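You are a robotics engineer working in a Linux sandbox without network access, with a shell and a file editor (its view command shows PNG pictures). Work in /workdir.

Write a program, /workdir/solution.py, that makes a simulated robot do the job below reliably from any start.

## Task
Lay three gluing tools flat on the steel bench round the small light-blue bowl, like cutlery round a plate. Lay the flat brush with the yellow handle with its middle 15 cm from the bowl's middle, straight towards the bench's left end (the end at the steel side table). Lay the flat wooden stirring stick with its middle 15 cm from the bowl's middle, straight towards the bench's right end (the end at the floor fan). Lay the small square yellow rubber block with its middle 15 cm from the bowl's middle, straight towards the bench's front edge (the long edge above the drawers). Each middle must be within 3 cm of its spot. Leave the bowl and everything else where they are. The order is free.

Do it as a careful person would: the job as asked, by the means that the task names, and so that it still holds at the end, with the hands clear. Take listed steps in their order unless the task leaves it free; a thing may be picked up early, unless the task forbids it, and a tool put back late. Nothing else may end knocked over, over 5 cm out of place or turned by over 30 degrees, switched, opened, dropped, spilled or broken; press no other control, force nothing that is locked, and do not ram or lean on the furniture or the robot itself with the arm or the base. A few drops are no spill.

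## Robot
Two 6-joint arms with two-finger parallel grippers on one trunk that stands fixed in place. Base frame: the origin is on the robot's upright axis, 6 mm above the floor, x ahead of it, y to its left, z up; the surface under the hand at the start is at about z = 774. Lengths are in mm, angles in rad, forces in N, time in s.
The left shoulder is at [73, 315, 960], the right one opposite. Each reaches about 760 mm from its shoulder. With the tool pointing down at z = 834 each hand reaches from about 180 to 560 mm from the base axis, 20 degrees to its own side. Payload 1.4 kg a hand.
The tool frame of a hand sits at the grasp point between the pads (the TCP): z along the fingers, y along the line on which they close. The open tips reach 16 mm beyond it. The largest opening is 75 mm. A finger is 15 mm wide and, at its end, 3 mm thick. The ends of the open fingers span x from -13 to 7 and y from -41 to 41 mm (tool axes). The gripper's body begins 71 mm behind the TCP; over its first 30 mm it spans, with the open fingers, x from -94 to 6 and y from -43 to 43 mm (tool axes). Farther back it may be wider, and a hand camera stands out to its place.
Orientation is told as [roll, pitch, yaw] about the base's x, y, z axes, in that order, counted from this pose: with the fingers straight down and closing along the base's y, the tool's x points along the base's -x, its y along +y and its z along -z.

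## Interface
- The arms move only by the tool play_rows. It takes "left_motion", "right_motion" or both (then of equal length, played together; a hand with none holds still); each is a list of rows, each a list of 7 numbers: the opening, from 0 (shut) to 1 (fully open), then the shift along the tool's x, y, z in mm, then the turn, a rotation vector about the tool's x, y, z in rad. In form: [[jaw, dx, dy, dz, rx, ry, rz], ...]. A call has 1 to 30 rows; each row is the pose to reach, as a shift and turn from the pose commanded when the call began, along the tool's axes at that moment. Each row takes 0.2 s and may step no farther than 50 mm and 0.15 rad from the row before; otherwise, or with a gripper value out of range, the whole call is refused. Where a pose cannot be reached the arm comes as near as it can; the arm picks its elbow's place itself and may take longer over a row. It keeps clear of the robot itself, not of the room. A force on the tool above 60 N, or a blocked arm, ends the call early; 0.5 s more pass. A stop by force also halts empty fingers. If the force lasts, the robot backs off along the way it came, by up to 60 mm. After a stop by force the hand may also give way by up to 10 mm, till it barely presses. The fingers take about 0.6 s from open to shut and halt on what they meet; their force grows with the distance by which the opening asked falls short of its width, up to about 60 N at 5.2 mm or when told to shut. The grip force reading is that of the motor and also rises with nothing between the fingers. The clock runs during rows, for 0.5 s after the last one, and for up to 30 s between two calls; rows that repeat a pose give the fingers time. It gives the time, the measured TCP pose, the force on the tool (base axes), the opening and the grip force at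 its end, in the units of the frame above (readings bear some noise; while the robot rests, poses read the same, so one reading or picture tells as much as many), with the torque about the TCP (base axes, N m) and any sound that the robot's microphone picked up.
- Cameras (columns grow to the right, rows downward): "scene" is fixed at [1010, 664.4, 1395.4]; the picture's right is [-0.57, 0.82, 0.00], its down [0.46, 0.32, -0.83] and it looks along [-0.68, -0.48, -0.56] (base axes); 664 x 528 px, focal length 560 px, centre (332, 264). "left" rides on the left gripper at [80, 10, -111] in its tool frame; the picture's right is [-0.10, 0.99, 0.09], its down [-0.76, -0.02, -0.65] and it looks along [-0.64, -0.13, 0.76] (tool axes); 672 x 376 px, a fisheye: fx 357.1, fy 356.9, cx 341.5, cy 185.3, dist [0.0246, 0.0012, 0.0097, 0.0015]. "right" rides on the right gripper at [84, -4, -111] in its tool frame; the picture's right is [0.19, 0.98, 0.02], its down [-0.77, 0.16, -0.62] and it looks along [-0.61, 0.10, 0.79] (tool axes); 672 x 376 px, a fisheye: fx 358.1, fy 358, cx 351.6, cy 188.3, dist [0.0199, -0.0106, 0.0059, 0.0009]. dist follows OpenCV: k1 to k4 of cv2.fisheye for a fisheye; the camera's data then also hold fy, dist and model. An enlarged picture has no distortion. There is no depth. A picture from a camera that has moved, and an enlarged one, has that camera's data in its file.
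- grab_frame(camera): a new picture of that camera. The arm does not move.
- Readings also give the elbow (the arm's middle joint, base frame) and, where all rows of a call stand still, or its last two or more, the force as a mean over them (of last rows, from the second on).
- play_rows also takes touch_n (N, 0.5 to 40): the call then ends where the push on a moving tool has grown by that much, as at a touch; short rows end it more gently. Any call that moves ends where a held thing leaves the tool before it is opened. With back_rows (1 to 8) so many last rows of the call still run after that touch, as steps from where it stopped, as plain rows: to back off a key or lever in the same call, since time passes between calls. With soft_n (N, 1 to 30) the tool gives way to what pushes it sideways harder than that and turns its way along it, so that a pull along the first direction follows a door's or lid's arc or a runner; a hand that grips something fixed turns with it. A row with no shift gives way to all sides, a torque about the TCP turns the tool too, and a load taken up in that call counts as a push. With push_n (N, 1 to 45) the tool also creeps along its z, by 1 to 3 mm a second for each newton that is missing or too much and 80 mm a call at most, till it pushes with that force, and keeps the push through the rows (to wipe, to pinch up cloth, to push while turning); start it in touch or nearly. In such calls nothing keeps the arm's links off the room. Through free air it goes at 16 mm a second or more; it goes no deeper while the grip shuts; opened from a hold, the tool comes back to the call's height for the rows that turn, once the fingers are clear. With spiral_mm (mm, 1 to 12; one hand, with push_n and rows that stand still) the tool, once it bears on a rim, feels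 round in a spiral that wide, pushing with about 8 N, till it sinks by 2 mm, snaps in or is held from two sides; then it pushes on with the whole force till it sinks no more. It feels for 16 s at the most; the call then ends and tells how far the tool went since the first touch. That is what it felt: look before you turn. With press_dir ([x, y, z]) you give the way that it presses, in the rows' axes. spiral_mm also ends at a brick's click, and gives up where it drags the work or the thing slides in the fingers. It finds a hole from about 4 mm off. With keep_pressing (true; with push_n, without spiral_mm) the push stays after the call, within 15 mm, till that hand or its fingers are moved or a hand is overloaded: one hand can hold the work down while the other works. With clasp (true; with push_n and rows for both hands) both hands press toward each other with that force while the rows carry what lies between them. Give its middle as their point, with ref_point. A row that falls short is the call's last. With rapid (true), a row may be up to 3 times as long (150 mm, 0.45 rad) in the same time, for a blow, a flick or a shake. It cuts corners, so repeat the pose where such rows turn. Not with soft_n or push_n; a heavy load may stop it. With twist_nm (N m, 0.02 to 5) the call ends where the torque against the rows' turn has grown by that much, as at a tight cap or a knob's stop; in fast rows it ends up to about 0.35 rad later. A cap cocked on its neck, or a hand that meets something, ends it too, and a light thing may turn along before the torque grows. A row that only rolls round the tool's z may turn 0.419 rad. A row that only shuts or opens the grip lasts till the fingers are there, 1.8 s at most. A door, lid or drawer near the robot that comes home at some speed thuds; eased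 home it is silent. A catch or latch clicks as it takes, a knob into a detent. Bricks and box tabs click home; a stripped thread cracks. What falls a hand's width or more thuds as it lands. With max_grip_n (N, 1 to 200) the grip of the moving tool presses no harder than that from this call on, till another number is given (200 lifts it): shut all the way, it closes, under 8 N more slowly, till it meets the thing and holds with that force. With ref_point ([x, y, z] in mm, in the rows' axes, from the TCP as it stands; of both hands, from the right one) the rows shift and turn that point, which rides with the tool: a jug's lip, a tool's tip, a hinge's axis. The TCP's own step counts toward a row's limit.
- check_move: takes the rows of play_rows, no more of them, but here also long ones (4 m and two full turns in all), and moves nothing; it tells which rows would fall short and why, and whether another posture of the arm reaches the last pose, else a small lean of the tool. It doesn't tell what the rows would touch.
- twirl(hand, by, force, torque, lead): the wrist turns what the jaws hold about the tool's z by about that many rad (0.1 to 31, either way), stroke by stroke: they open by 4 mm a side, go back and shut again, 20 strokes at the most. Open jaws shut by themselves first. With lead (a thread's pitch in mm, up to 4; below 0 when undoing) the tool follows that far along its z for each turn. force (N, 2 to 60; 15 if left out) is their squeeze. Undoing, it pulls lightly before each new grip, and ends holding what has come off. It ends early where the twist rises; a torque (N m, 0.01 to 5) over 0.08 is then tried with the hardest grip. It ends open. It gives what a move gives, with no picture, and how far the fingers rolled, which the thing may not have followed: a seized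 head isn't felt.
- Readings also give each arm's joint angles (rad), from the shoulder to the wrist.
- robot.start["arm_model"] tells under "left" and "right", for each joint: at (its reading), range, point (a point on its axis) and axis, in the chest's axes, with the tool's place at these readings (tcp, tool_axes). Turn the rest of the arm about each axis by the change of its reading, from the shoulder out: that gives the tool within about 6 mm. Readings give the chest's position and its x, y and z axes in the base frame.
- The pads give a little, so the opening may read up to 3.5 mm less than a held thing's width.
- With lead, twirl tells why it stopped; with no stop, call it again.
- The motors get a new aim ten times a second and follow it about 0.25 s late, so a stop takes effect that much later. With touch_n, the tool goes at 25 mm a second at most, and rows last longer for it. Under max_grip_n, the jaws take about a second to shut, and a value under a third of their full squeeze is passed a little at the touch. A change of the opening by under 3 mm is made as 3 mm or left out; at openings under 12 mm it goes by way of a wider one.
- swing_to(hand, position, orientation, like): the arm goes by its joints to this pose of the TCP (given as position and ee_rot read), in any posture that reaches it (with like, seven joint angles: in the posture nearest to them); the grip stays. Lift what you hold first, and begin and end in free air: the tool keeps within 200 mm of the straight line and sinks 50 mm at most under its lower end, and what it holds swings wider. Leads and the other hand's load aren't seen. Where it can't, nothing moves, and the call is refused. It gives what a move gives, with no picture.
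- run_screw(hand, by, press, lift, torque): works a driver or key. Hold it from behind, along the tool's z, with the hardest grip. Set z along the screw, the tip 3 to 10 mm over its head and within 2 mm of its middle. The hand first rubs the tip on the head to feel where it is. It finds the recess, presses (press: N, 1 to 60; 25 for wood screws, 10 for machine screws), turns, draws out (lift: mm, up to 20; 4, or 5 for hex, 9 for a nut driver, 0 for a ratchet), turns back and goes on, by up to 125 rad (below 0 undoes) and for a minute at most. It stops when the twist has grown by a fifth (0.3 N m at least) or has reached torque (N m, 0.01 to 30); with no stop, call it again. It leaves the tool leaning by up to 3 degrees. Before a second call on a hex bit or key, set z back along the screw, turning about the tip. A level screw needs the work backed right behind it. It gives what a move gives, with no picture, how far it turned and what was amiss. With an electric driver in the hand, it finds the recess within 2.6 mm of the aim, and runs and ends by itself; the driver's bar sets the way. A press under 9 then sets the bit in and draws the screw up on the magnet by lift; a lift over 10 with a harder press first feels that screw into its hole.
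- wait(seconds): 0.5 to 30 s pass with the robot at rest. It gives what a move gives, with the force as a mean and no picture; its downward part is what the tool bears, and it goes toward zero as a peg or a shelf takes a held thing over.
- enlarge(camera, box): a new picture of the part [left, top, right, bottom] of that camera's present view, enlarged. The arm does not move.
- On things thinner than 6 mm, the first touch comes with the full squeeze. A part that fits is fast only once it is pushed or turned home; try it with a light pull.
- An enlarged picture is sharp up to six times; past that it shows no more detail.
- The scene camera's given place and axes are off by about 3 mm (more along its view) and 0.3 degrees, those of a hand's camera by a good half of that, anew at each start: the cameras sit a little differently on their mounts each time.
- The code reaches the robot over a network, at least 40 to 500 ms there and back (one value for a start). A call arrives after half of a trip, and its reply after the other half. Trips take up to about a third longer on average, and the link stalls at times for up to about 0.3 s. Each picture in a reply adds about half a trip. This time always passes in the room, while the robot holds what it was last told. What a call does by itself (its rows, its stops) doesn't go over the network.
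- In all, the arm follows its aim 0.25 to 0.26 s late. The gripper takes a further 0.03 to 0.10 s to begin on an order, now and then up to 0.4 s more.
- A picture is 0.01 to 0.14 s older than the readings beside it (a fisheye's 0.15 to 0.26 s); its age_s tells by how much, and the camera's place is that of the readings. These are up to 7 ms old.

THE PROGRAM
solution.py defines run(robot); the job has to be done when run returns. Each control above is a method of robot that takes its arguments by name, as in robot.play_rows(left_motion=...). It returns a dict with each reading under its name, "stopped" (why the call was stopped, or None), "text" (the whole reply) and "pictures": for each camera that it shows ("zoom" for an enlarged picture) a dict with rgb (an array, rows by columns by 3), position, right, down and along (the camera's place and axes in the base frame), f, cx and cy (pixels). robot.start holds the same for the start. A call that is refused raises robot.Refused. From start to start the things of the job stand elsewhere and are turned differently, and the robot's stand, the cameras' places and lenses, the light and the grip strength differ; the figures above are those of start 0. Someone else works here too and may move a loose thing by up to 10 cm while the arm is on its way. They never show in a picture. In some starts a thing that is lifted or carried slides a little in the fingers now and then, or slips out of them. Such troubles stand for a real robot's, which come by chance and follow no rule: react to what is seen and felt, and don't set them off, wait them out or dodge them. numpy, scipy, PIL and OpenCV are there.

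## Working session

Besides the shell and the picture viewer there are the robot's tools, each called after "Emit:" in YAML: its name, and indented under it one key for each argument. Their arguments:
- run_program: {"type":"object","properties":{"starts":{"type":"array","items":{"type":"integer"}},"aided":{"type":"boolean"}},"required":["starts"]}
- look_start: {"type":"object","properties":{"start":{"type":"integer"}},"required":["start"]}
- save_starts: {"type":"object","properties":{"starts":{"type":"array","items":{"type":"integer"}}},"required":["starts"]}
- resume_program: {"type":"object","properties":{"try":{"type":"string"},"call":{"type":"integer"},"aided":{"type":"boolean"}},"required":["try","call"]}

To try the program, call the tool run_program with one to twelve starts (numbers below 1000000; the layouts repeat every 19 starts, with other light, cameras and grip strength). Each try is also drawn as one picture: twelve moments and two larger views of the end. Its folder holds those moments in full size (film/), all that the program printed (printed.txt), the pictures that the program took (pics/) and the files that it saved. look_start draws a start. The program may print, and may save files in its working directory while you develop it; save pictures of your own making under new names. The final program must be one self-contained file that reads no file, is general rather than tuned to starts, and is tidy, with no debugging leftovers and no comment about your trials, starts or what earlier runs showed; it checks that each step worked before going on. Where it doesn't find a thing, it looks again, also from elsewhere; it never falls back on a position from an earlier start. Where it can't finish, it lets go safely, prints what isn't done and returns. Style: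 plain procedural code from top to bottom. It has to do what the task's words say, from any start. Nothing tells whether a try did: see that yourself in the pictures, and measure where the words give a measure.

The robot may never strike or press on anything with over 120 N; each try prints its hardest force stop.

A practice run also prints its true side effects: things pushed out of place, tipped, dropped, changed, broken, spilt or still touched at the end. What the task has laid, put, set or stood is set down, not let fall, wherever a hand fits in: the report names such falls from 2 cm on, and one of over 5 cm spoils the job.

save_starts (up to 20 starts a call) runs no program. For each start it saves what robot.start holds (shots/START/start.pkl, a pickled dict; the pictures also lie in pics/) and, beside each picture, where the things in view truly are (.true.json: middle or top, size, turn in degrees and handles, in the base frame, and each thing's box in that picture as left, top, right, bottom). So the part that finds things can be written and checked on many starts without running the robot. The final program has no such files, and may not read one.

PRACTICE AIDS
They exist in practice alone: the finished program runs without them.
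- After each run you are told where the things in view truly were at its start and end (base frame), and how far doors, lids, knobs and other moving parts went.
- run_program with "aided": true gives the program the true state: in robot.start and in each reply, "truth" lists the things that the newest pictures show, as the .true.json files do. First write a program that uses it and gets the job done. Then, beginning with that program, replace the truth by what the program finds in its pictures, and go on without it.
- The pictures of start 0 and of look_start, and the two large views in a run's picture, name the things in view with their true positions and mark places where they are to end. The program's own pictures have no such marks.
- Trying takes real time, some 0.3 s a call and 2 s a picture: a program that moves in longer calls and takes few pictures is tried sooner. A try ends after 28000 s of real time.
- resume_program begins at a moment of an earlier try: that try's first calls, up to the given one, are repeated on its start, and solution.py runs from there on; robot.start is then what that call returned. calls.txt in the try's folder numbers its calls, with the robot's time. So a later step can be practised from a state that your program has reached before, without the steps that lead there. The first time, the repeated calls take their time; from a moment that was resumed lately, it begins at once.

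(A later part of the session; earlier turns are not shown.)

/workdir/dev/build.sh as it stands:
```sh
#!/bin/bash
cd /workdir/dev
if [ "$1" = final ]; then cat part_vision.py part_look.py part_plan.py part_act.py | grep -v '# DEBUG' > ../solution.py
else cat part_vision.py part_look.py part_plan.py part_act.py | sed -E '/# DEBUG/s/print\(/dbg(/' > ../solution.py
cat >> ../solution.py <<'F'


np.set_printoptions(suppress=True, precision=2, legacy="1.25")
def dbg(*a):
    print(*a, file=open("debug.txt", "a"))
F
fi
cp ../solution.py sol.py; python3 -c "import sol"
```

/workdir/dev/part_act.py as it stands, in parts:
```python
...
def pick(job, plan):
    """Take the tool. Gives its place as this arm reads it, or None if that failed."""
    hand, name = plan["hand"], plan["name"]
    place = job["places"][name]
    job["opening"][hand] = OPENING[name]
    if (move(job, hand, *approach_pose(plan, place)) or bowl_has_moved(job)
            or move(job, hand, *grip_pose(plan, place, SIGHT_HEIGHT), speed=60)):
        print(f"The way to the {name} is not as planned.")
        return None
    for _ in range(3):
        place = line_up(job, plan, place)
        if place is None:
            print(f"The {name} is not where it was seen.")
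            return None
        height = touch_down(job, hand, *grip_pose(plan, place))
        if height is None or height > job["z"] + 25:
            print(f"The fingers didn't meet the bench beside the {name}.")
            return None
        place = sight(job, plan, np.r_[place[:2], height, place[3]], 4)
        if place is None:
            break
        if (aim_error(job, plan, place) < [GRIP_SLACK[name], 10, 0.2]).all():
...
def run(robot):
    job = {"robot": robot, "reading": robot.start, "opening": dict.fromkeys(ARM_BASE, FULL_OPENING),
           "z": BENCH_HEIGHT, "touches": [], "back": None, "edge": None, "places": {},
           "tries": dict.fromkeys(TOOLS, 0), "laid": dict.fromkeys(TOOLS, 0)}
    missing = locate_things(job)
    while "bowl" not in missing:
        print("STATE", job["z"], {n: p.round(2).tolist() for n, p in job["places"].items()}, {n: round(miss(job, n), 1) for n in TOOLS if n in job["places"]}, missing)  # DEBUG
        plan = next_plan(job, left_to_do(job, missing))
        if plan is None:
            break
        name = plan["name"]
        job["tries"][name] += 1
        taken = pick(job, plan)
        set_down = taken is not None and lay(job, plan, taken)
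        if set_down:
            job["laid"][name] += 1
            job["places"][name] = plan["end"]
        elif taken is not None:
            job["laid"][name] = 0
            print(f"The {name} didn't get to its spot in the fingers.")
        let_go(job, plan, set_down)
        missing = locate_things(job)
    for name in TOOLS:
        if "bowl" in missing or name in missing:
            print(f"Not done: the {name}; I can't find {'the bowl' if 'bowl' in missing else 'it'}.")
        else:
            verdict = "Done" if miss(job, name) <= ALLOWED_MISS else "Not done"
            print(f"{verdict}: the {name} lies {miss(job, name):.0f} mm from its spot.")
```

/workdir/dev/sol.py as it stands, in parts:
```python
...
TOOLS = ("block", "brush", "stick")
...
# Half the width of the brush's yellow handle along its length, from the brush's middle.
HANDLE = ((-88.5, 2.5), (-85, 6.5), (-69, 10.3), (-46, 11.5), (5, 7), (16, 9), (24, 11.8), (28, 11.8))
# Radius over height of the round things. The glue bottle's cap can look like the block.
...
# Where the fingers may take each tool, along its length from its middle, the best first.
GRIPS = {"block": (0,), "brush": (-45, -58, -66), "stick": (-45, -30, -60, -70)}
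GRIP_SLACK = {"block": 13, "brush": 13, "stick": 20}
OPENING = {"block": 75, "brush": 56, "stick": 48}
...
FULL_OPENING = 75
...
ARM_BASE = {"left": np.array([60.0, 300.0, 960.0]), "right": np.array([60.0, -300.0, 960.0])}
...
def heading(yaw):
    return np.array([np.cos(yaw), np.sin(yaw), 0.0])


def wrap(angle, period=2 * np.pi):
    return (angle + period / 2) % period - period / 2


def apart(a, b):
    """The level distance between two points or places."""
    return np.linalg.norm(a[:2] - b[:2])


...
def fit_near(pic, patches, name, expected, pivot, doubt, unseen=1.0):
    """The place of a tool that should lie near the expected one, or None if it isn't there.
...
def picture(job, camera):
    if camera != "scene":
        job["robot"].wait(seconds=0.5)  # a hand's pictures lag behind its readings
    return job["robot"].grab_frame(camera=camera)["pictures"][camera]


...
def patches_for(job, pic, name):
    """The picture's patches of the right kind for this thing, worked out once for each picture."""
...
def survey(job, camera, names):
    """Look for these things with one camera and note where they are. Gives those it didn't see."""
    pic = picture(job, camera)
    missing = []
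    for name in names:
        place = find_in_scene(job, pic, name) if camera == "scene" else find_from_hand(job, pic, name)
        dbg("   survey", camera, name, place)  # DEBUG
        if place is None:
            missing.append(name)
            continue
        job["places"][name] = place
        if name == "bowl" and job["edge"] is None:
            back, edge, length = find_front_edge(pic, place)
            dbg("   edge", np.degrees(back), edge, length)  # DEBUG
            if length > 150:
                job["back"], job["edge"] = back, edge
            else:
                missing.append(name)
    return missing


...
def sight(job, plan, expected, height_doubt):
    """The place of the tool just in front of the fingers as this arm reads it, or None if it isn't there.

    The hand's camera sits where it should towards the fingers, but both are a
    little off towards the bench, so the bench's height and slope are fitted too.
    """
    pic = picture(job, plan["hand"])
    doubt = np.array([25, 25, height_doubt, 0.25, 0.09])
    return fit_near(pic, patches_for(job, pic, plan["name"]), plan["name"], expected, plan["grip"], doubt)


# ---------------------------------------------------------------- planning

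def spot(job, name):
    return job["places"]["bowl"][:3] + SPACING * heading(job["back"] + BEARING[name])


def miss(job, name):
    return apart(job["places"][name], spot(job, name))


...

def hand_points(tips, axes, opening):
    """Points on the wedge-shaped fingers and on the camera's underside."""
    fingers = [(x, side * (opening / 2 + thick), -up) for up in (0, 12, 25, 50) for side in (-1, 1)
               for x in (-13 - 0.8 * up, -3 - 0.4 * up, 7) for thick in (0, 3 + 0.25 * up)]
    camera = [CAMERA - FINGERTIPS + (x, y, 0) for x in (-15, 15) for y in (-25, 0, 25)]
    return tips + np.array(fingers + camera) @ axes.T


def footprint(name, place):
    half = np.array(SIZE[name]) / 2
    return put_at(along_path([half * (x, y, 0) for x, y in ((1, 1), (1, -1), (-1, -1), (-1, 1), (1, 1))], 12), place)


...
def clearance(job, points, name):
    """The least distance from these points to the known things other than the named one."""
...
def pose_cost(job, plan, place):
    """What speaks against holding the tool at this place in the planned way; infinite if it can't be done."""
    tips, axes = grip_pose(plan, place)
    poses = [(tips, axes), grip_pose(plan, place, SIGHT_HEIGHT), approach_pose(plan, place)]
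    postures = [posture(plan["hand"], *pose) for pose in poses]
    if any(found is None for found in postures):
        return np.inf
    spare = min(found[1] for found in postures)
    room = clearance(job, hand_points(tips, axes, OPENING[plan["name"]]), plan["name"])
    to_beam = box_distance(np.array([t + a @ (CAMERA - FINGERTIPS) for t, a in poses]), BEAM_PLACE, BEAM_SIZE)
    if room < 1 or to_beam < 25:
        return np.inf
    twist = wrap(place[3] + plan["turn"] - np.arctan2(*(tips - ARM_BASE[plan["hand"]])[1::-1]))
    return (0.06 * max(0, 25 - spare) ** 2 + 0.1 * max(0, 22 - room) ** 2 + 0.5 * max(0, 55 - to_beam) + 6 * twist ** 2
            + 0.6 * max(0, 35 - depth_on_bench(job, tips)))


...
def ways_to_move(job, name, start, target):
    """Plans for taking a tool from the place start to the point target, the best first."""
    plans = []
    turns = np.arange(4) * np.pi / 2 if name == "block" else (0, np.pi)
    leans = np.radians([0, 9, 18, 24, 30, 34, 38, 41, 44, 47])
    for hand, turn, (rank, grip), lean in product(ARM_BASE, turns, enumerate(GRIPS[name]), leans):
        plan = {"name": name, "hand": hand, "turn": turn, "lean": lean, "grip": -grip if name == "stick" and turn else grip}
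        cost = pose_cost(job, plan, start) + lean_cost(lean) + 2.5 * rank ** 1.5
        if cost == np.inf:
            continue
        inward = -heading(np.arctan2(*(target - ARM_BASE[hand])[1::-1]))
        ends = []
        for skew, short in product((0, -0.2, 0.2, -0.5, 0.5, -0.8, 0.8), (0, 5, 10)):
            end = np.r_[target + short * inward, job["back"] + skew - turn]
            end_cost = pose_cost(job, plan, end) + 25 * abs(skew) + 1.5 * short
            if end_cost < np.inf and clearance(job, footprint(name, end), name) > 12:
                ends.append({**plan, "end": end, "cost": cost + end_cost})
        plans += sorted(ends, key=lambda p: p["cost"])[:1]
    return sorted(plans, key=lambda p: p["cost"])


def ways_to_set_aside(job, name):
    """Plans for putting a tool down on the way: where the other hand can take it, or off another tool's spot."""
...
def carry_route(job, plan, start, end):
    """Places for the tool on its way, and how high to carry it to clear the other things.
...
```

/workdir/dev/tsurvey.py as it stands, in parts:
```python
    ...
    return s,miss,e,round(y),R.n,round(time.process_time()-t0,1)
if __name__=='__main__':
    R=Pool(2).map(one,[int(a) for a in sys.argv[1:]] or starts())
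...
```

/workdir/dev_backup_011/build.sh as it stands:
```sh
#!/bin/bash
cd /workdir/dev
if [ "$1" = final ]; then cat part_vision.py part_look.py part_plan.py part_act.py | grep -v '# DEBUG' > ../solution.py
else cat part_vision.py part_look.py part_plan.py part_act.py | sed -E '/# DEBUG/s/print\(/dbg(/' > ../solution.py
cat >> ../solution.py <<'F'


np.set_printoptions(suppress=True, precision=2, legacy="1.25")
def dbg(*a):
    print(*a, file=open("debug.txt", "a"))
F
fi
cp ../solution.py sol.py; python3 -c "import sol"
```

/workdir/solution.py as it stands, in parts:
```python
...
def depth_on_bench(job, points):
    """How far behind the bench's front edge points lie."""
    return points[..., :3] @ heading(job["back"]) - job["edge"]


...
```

View /workdir/dev/m_stick.png

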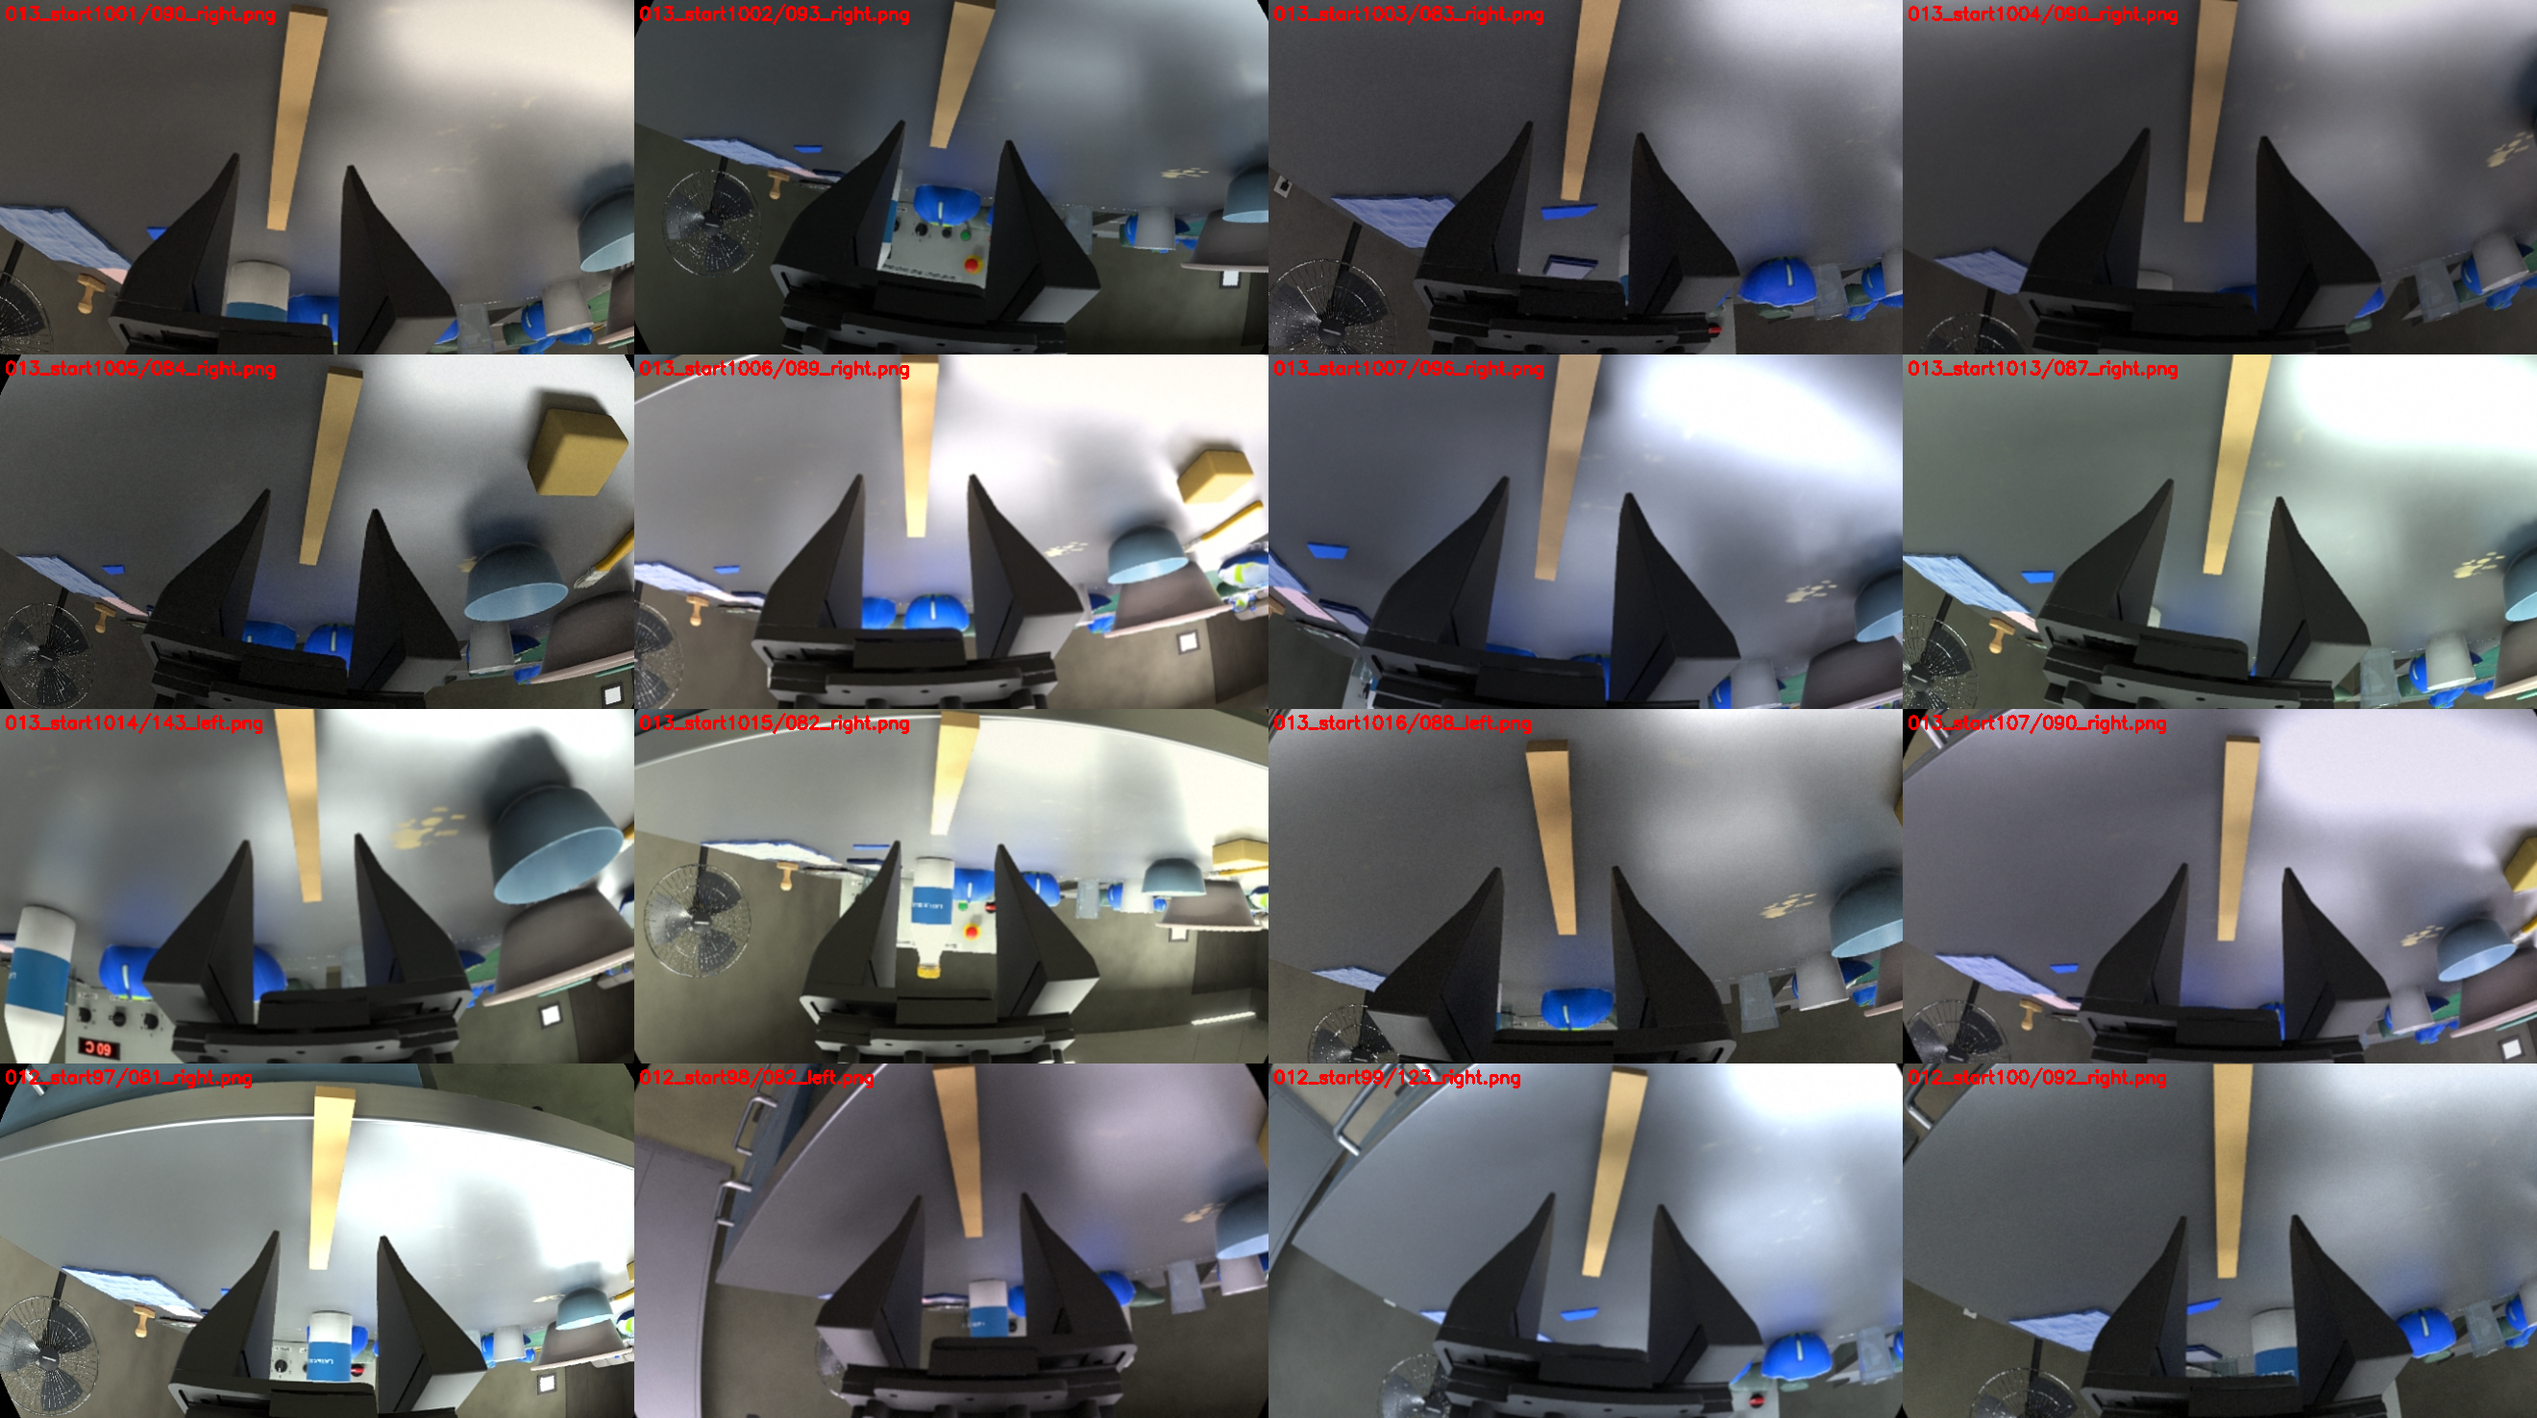

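```bash
cd /workdir/dev; python3 - <<'E'
def sub(fn, a, b):
    s = open(fn).read()
    assert s.count(a) == 1, (fn, a, s.count(a))
    open(fn, "w").write(s.replace(a, b))
sub("part_vision.py",'((-88.5, 2.5), (-85, 6.5), (-69, 10.3), (-46, 11.5), (5, 7), (16, 9), (24, 11.8), (28, 11.8))','((-91.5, 2.5), (-88, 6.5), (-72, 10.3), (-49, 11.5), (2, 7), (13, 9), (21, 11.8), (25, 11.8))')
sub("part_vision.py",'"brush": (-45, -58, -66), "stick": (-45, -30, -60, -70)','"brush": (-48, -61, -69, -35), "stick": (-45, -30, -60, -70, -10)')
sub("part_look.py",'''    little off towards the bench, so the bench's height and slope are fitted too.
    """
    pic = picture(job, plan["hand"])
    doubt = np.array([25, 25, height_doubt, 0.25, 0.09])
    return fit_near(pic, patches_for(job, pic, plan["name"]), plan["name"], expected, plan["grip"], doubt)
''','''    little off towards the bench, so the bench's height and slope are fitted too.
    Glare may hide a part of the tool. If it hides all of it on a second visit as
    well, the place by the scene camera stands.
    """
    name, pic = plan["name"], picture(job, plan["hand"])
    doubt = np.array([25, 25, height_doubt, 0.25, 0.09])
    for unseen in (1.0, 0.15):
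        place = fit_near(pic, patches_for(job, pic, name), name, expected, plan["grip"], doubt, unseen)
        if place is not None:
            return place
    return expected if name in job["unsighted"] else None
''')
sub("part_plan.py",'''def hand_points(''','''def opening_for(job, name):
    return FULL_OPENING if name in job["unsighted"] else OPENING[name]


def hand_points(''')
sub("part_plan.py",'''hand_points(tips, axes, OPENING[plan["name"]])''','''hand_points(tips, axes, opening_for(job, plan["name"]))''')
sub("part_plan.py",'(0, 5, 10))','(0, 5, 10, 17))')
sub("part_act.py",'''job["opening"][hand] = OPENING[name]''','''job["opening"][hand] = opening_for(job, name)''')
sub("part_act.py",'''            print(f"The {name} is not where it was seen.")
''','''            print(f"The {name} doesn't show where it was seen.")
            job["unsighted"].add(name)
''')
sub("part_act.py",'''"places": {},
''','''"places": {}, "unsighted": set(),
''')
sub("part_look.py",'''        job["places"][name] = place
''','''        if name in job["unsighted"] and apart(place, job["places"][name]) > 15:
            job["unsighted"].remove(name)
        job["places"][name] = place
''')
E
./build.sh
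cat > trand.py <<'E'
import sol,sys,time
from sol import *
sol.dbg=lambda *a:None
from multiprocessing import Pool
def layout(seed):
    r=np.random.default_rng(seed); U=r.uniform
    while True:
        bowl=np.array([U(250,320),U(150,305)])
        P={'bowl':(*bowl,0),'block':(U(30,160),U(250,530),U(0,90)),'brush':(U(75,280),U(360,630),U(-10,30)),'stick':(U(78,215),U(-270,70),U(-40,0))}
        far=seed%2
        rd,rl,ry=(U(-490,-450),U(80,380),U(-50,50)) if far else (U(-300,-200),U(150,255),U(-7,7))
        a=-np.radians(ry); z=U(771,789); o=-rd*heading(a)-rl*heading(a+np.pi/2)
        job={'z':z,'back':a,'edge':-rd,'unsighted':set(),'places':{n:np.r_[(o+p[0]*heading(a)+p[1]*heading(a+np.pi/2))[:2],z,a+np.radians(p[2])] for n,p in P.items()}}
        if min(clearance(job,footprint(n,job['places'][n]),n) for n in TOOLS)<25: continue
        if min(np.linalg.norm(footprint(n,job['places'][n])-spot(job,m),axis=1).min() for n in TOOLS for m in TOOLS)<20: continue
        need=max(min(max(apart(ARM_BASE[h],job['places'][n]),apart(ARM_BASE[h],spot(job,n))) for h in ARM_BASE) for n in TOOLS)
        if need<760: return job,need,(round(rd),round(rl),round(ry))
def one(s):
    job,need,rob=layout(s); todo=list(TOOLS); out=[]; t0=time.process_time(); bad=0
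    for k in range(7):
        if not todo: break
        P=[p for n in todo for p in ways_to_move(job,n,job['places'][n],spot(job,n))[:1]]
        aside=not P
        if aside: P=[p for n in todo for p in ways_to_set_aside(job,n)[:1]]; bad=1
        if not P: out.append('NONE %s'%[(n,job['places'][n].round(1).tolist(),spot(job,n).round().tolist()) for n in todo]); bad=2; break
        p=min(P,key=lambda p:p['cost']+25*TOOLS.index(p['name'])); n=p['name']
        route,h=carry_route(job,p,job['places'][n],p['end'])
        job['places'][n]=p['end']
        if not aside: todo.remove(n)
        if h>35 or miss(job,n)>12: bad=max(bad,0.5)
        out.append('%s%s %s g%3d l%2d sk%3d sh%2d c%3d h%d'%('ASIDE '*aside,n,p['hand'][0],p['grip'],round(np.degrees(p['lean'])),np.degrees(wrap(p['end'][3]+p['turn']-job['back'])),round(miss(job,n)),p['cost'],h))
    return bad,'%3d need %d %s '%(s,need,rob)+' | '.join(out)+' %.1f'%(time.process_time()-t0)
if __name__=='__main__':
    R=Pool(2).map(one,range(int(sys.argv[1])))
    for b,t in sorted(R):
        if b: print(b,t)
    print({b:sum(r[0]==b for r in R) for b in (0,.5,1,2)})
E
time python3 trand.py 40
```

```text
1   9 need 663 (-454, 261, 29) block r g  0 l18 sk  0 sh 0 c  1 h35 | stick r g-45 l18 sk  0 sh 0 c  0 h35 | ASIDE brush l g-61 l38 sk  0 sh201 c 35 h35 | brush r g-48 l38 sk 11 sh 0 c 21 h35 2.9
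1  37 need 678 (-462, 153, -37) block l g  0 l 0 sk  0 sh 0 c  6 h35 | brush l g-48 l18 sk  0 sh 0 c  3 h35 | ASIDE stick r g-70 l44 sk  0 sh262 c 50 h35 | stick l g-45 l34 sk  0 sh 0 c 12 h35 3.0
2  39 need 739 (-464, 247, -42) block l g  0 l 0 sk  0 sh 0 c  7 h35 | brush l g-48 l18 sk  0 sh 0 c  0 h35 | NONE [('stick', [772.7, 103.0, 784.3, 0.7], [692.0, 360.0, 784.0])] 1.2
{0: 37, 0.5: 0, 1: 2, 2: 1}
real	0m46.728s
user	1m30.409s
sys	0m0.141s
```

```bash
cd /workdir/dev; time python3 trand.py 400
```

```text
0.5  41 need 645 (-480, 335, 26) block r g  0 l41 sk  0 sh 0 c 17 h55 | brush r g-48 l34 sk  0 sh 0 c  7 h35 | stick r g-45 l24 sk  0 sh 0 c  2 h35 1.8
0.5  61 need 748 (-454, 159, -2) block l g  0 l24 sk  0 sh 0 c  5 h35 | brush l g-61 l38 sk  0 sh 0 c 11 h35 | stick r g-70 l47 sk 11 sh17 c 93 h35 1.1
0.5  91 need 710 (-459, 288, 5) block l g  0 l38 sk-11 sh 0 c 22 h55 | stick r g-45 l34 sk  0 sh 0 c  5 h35 | brush l g-61 l44 sk  0 sh 0 c 31 h35 1.4
0.5  95 need 625 (-462, 247, 29) block r g  0 l38 sk  0 sh 0 c 10 h55 | brush r g-48 l34 sk  0 sh 0 c 10 h35 | stick r g-45 l18 sk  0 sh 0 c  3 h35 2.4
0.5 127 need 716 (-483, 365, -7) brush l g-69 l44 sk-11 sh 0 c 39 h55 | block l g  0 l47 sk-45 sh 5 c 73 h35 | stick r g-60 l44 sk  0 sh 0 c 32 h35 0.7
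0.5 151 need 724 (-452, 257, -8) block l g  0 l34 sk  0 sh 0 c 12 h55 | brush l g-61 l34 sk  0 sh 0 c 13 h35 | stick r g-70 l44 sk  0 sh 0 c 39 h35 1.3
0.5 161 need 734 (-464, 358, 7) block r g  0 l18 sk  0 sh 0 c  2 h35 | stick r g-45 l34 sk  0 sh 0 c  5 h35 | brush l g-69 l47 sk-11 sh17 c 92 h35 1.3
0.5 165 need 722 (-450, 285, 4) block l g  0 l44 sk-11 sh 0 c 31 h55 | stick r g-45 l34 sk  0 sh 0 c  9 h35 | brush l g-69 l44 sk-11 sh 0 c 41 h35 1.4
0.5 190 need 514 (-209, 215, 7) block l g  0 l18 sk 11 sh 0 c 22 h35 | brush l g-48 l18 sk  0 sh 0 c  1 h35 | stick r g-30 l18 sk  0 sh 0 c  9 h55 2.6
0.5 323 need 749 (-488, 324, -40) block l g  0 l24 sk  0 sh 0 c  7 h35 | brush l g-48 l24 sk  0 sh 0 c  2 h35 | stick l g-70 l47 sk-28 sh17 c 94 h35 1.2
0.5 363 need 757 (-459, 308, 12) stick r g-45 l34 sk  0 sh 0 c  5 h35 | block l g  0 l47 sk-28 sh17 c 91 h55 | brush r g-69 l47 sk 28 sh17 c 99 h35 0.9
0.5 379 need 745 (-467, 269, -24) block l g  0 l24 sk  0 sh 0 c  5 h35 | brush l g-48 l24 sk  0 sh 0 c  2 h35 | stick l g-70 l44 sk-28 sh17 c 82 h35 1.4
0.5 383 need 758 (-478, 218, -8) block l g  0 l34 sk  0 sh 0 c  8 h35 | brush l g-61 l38 sk  0 sh 0 c 12 h35 | stick r g-70 l47 sk 11 sh17 c 81 h35 0.8
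0.5 397 need 753 (-454, 237, 15) block r g  0 l24 sk  0 sh 0 c  5 h35 | stick r g-45 l30 sk  0 sh 0 c  4 h35 | brush l g-69 l47 sk-11 sh17 c 83 h35 1.5
1   9 need 663 (-454, 261, 29) block r g  0 l18 sk  0 sh 0 c  1 h35 | stick r g-45 l18 sk  0 sh 0 c  0 h35 | ASIDE brush l g-61 l38 sk  0 sh201 c 35 h35 | brush r g-48 l38 sk 11 sh 0 c 21 h35 2.9
1  37 need 678 (-462, 153, -37) block l g  0 l 0 sk  0 sh 0 c  6 h35 | brush l g-48 l18 sk  0 sh 0 c  3 h35 | ASIDE stick r g-70 l44 sk  0 sh262 c 50 h35 | stick l g-45 l34 sk  0 sh 0 c 12 h35 3.1
1  43 need 712 (-454, 164, -22) block l g  0 l18 sk  0 sh 0 c  6 h35 | brush l g-48 l24 sk  0 sh 0 c  2 h35 | ASIDE stick r g-45 l38 sk  0 sh166 c 55 h35 | stick l g-70 l41 sk-28 sh 0 c 52 h35 3.2
1  49 need 736 (-465, 192, 22) block r g  0 l38 sk  0 sh 0 c 11 h35 | stick r g-45 l24 sk  0 sh 0 c  2 h35 | ASIDE brush l g-48 l34 sk  0 sh145 c 67 h35 | brush r g-69 l44 sk 28 sh 5 c 66 h35 2.5
1  99 need 747 (-480, 173, -11) block l g  0 l24 sk  0 sh 0 c  6 h35 | brush l g-48 l34 sk  0 sh 0 c  5 h35 | ASIDE stick r g-45 l34 sk  0 sh155 c 78 h35 | stick l g-70 l44 sk-28 sh17 c 81 h35 2.8
1 105 need 719 (-461, 140, -24) block l g  0 l18 sk  0 sh 0 c  2 h35 | brush l g-48 l18 sk  0 sh 0 c  0 h35 | ASIDE stick r g-60 l41 sk  0 sh193 c 31 h35 | stick l g-45 l30 sk  0 sh 0 c  8 h35 4.3
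1 159 need 738 (-481, 186, 15) block r g  0 l24 sk  0 sh 0 c  3 h35 | stick r g-45 l30 sk  0 sh 0 c  4 h35 | ASIDE brush l g-48 l34 sk  0 sh129 c 65 h35 | brush r g-69 l44 sk 28 sh10 c 69 h35 2.9
1 169 need 742 (-488, 193, -12) block l g  0 l24 sk  0 sh 0 c  3 h35 | brush l g-61 l34 sk  0 sh 0 c  7 h35 | ASIDE stick r g-60 l38 sk  0 sh196 c 88 h35 | stick l g-70 l47 sk-11 sh 5 c 72 h35 2.2
1 179 need 751 (-450, 117, 18) stick r g-45 l30 sk  0 sh 0 c  6 h35 | block l g  0 l47 sk-11 sh10 c 65 h55 | ASIDE brush l g-69 l41 sk  0 sh162 c 94 h35 | brush r g-69 l44 sk 28 sh17 c 81 h35 1.2
1 197 need 668 (-487, 91, -28) block l g  0 l18 sk  0 sh 0 c  0 h35 | brush l g-61 l34 sk  0 sh 0 c 10 h35 | ASIDE stick r g-45 l47 sk  0 sh273 c 49 h35 | stick l g-45 l34 sk  0 sh 0 c  9 h35 3.2
1 227 need 712 (-483, 369, 15) block r g  0 l18 sk  0 sh 0 c  1 h35 | stick r g-45 l34 sk  0 sh 0 c  7 h35 | ASIDE brush l g-61 l38 sk  0 sh204 c 39 h35 | brush r g-61 l41 sk 11 sh 0 c 26 h35 3.2
1 233 need 722 (-454, 151, 34) block r g  0 l18 sk  0 sh 0 c  2 h35 | stick r g-45 l18 sk  0 sh 0 c  6 h35 | ASIDE brush l g-69 l44 sk  0 sh188 c 82 h35 | brush r g-69 l44 sk 28 sh 0 c 57 h35 1.7
1 247 need 752 (-457, 265, 25) block r g  0 l18 sk  0 sh 0 c  3 h35 | stick r g-45 l18 sk  0 sh 0 c  0 h35 | ASIDE brush l g-69 l44 sk  0 sh135 c 46 h35 | brush r g-48 l34 sk 11 sh 0 c 15 h35 3.1
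1 255 need 722 (-456, 98, -13) block l g  0 l18 sk  0 sh 0 c  2 h35 | brush l g-48 l34 sk  0 sh 0 c  5 h35 | ASIDE stick r g-45 l30 sk  0 sh210 c 50 h35 | stick l g-70 l44 sk-11 sh 0 c 44 h35 4.7
1 265 need 721 (-475, 196, -33) block l g  0 l18 sk  0 sh 0 c  3 h35 | brush l g-48 l18 sk  0 sh 0 c  0 h35 | ASIDE stick r g-70 l44 sk  0 sh142 c 62 h35 | stick l g-45 l41 sk-11 sh 0 c 27 h35 2.4
1 311 need 686 (-451, 170, -39) block l g  0 l18 sk  0 sh 0 c  1 h35 | brush l g-48 l18 sk  0 sh 0 c  2 h35 | ASIDE stick r g-70 l44 sk  0 sh164 c 46 h35 | stick l g-45 l18 sk  0 sh 0 c  6 h35 3.2
1 315 need 702 (-459, 341, 10) brush r g-61 l41 sk  0 sh 0 c 18 h35 | stick r g-45 l30 sk  0 sh 0 c  3 h35 | ASIDE block l g  0 l41 sk-11 sh201 c 32 h35 | block r g  0 l34 sk  0 sh 0 c  8 h35 1.9
1 333 need 747 (-456, 257, 23) block r g  0 l41 sk  0 sh 0 c 18 h35 | stick r g-45 l30 sk  0 sh 0 c  3 h35 | ASIDE brush l g-69 l44 sk  0 sh184 c 88 h35 | brush r g-69 l44 sk 28 sh 5 c 63 h35 1.9
1 339 need 737 (-464, 136, -24) block l g  0 l18 sk  0 sh 0 c  3 h35 | brush l g-48 l24 sk  0 sh 0 c  3 h35 | ASIDE stick r g-70 l44 sk  0 sh145 c 64 h35 | stick l g-45 l41 sk-11 sh 0 c 25 h35 2.1
1 377 need 727 (-480, 153, 25) block r g  0 l24 sk  0 sh 0 c  5 h35 | stick r g-45 l24 sk  0 sh 0 c  2 h35 | ASIDE brush l g-69 l47 sk  0 sh142 c113 h35 | brush r g-69 l44 sk 28 sh 5 c 61 h35 1.5
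2  39 need 739 (-464, 247, -42) block l g  0 l 0 sk  0 sh 0 c  7 h35 | brush l g-48 l18 sk  0 sh 0 c  0 h35 | NONE [('stick', [772.7, 103.0, 784.3, 0.7], [692.0, 360.0, 784.0])] 1.3
2  81 need 719 (-451, 90, 42) block r g  0 l24 sk  0 sh 0 c  8 h35 | stick r g-45 l18 sk  0 sh 0 c  8 h35 | NONE [('brush', [710.3, -118.0, 774.9, -0.8], [778.0, -255.0, 775.0])] 1.3
2 101 need 709 (-463, 221, -47) block l g  0 l18 sk  0 sh 0 c  1 h35 | brush l g-48 l18 sk  0 sh 0 c  0 h35 | NONE [('stick', [763.5, 208.9, 787.1, 0.7], [653.0, 456.0, 787.0])] 1.4
2 139 need 676 (-485, 120, 49) block r g  0 l18 sk  0 sh 0 c  5 h35 | stick r g-45 l18 sk  0 sh 0 c  3 h35 | NONE [('brush', [717.2, -141.7, 774.1, -0.9], [705.0, -399.0, 774.0])] 1.4
2 153 need 744 (-474, 260, 16) block r g  0 l41 sk  0 sh 0 c 22 h35 | stick r g-45 l34 sk  0 sh 0 c  6 h35 | NONE [('brush', [750.3, -37.8, 784.2, -0.0], [781.0, -114.0, 784.0])] 0.9
2 167 need 750 (-462, 148, 27) block r g  0 l24 sk  0 sh 0 c  5 h35 | stick r g-45 l18 sk  0 sh 0 c  3 h35 | NONE [('brush', [770.6, -58.1, 775.0, -0.6], [753.0, -126.0, 775.0])] 1.1
2 181 need 679 (-452, 213, 39) block r g  0 l18 sk  0 sh 0 c  3 h35 | stick r g-45 l18 sk  0 sh 0 c  0 h35 | NONE [('brush', [718.1, -131.0, 786.6, -0.5], [699.0, -342.0, 787.0])] 1.4
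2 189 need 667 (-465, 129, 34) block r g  0 l24 sk  0 sh 0 c  5 h35 | stick r g-45 l18 sk  0 sh 0 c  0 h35 | NONE [('brush', [698.6, -105.8, 778.9, -0.6], [725.0, -276.0, 779.0])] 1.2
2 211 need 684 (-459, 121, 44) brush r g-48 l38 sk 28 sh 0 c 26 h35 | stick r g-45 l18 sk  0 sh 0 c  2 h35 | NONE [('block', [723.7, -133.7, 788.1, 0.8], [511.0, -289.0, 788.0])] 1.4
2 231 need 754 (-456, 143, -27) block l g  0 l18 sk  0 sh 0 c  2 h35 | brush l g-48 l18 sk  0 sh 0 c  1 h35 | NONE [('stick', [746.7, -11.7, 787.4, 0.1], [667.0, 330.0, 787.0])] 1.3
2 253 need 722 (-479, 294, 23) block r g  0 l24 sk  0 sh 0 c  6 h35 | stick r g-45 l18 sk  0 sh 0 c  0 h35 | NONE [('brush', [739.3, -54.6, 784.8, -0.4], [727.0, -201.0, 785.0])] 1.4
2 263 need 693 (-456, 356, -46) block l g  0 l18 sk  0 sh 0 c  4 h35 | brush l g-48 l 0 sk  0 sh 0 c  6 h35 | NONE [('stick', [746.0, 197.1, 782.9, 0.7], [713.0, 323.0, 783.0])] 0.7
2 279 need 700 (-480, 221, 31) block r g  0 l30 sk  0 sh 0 c  5 h35 | stick r g-45 l18 sk  0 sh 0 c  1 h35 | NONE [('brush', [744.8, -154.2, 786.1, -0.7], [743.0, -273.0, 786.0])] 1.2
2 283 need 698 (-465, 221, -33) block l g  0 l18 sk  0 sh 0 c  1 h35 | brush l g-48 l18 sk  0 sh 0 c  0 h35 | NONE [('stick', [726.2, 91.5, 776.6, 0.4], [737.0, 275.0, 777.0])] 1.2
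2 341 need 736 (-471, 81, 48) block r g  0 l30 sk  0 sh 0 c  6 h35 | stick r g-45 l18 sk  0 sh 0 c  0 h35 | NONE [('brush', [792.5, -225.6, 774.9, -0.9], [744.0, -366.0, 775.0])] 1.2
2 357 need 713 (-488, 143, 28) stick r g-45 l18 sk  0 sh 0 c  2 h35 | ASIDE brush l g-69 l41 sk  0 sh140 c 67 h35 | brush r g-61 l44 sk 28 sh 0 c 43 h35 | NONE [('block', [654.2, 90.1, 778.5, -0.3], [560.0, -241.0, 779.0])] 1.8
2 365 need 685 (-481, 275, -48) block l g  0 l18 sk  0 sh 0 c  5 h35 | brush l g-48 l18 sk  0 sh 0 c  2 h35 | NONE [('stick', [743.7, 253.2, 788.5, 0.8], [694.0, 388.0, 789.0])] 1.3
2 375 need 745 (-460, 374, -44) block l g  0 l18 sk  0 sh 0 c  6 h35 | brush l g-48 l18 sk  0 sh 0 c  5 h35 | NONE [('stick', [759.8, 42.7, 782.5, 0.2], [742.0, 270.0, 783.0])] 1.3
{0: 348, 0.5: 14, 1: 20, 2: 18}
real	7m5.363s
user	13m48.762s
sys	0m0.392s
```

```bash
cd /workdir/dev; sed -i 's/"brush": (-48, -61, -69, -35), "stick": (-45, -30, -60, -70, -10)/"brush": (-48, -61, -69, -35, -76), "stick": (-45, -30, -60, -70, -10, -80)/' part_vision.py; ./build.sh; cat > variant_moved.py <<'E'


# EXPERIMENT: pretend that things were seen elsewhere than they lie now
_next_plan = next_plan
def next_plan(job, names):
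    rng = job.setdefault("rng", np.random.default_rng(int(abs(job["robot"].start["pictures"]["scene"]["position"][0]) * 10)))
    done = job.setdefault("faked", set())
    plan = _next_plan(job, names)
    if plan is None:
        return None
    name = plan["name"] if plan["name"] not in done else "bowl" if plan["name"] == "brush" and "bowl" not in done else None
    if name:
        done.add(name)
        true = job["places"][name]
        for _ in range(10):
            off = rng.uniform(25, 100) * heading(rng.uniform(0, 6.3))
            job["places"][name] = true + np.r_[off, rng.uniform(-0.4, 0.4)]
            if depth_on_bench(job, job["places"][name]) > 40 and ways_to_move(job, plan["name"], job["places"][plan["name"]], spot(job, plan["name"])):
                print("FAKE", name, off.round())
                return _next_plan(job, [plan["name"]])
        job["places"][name] = true
    return plan
E
cat variant_moved.py >> ../solution.py
```

```text
(no output)
```

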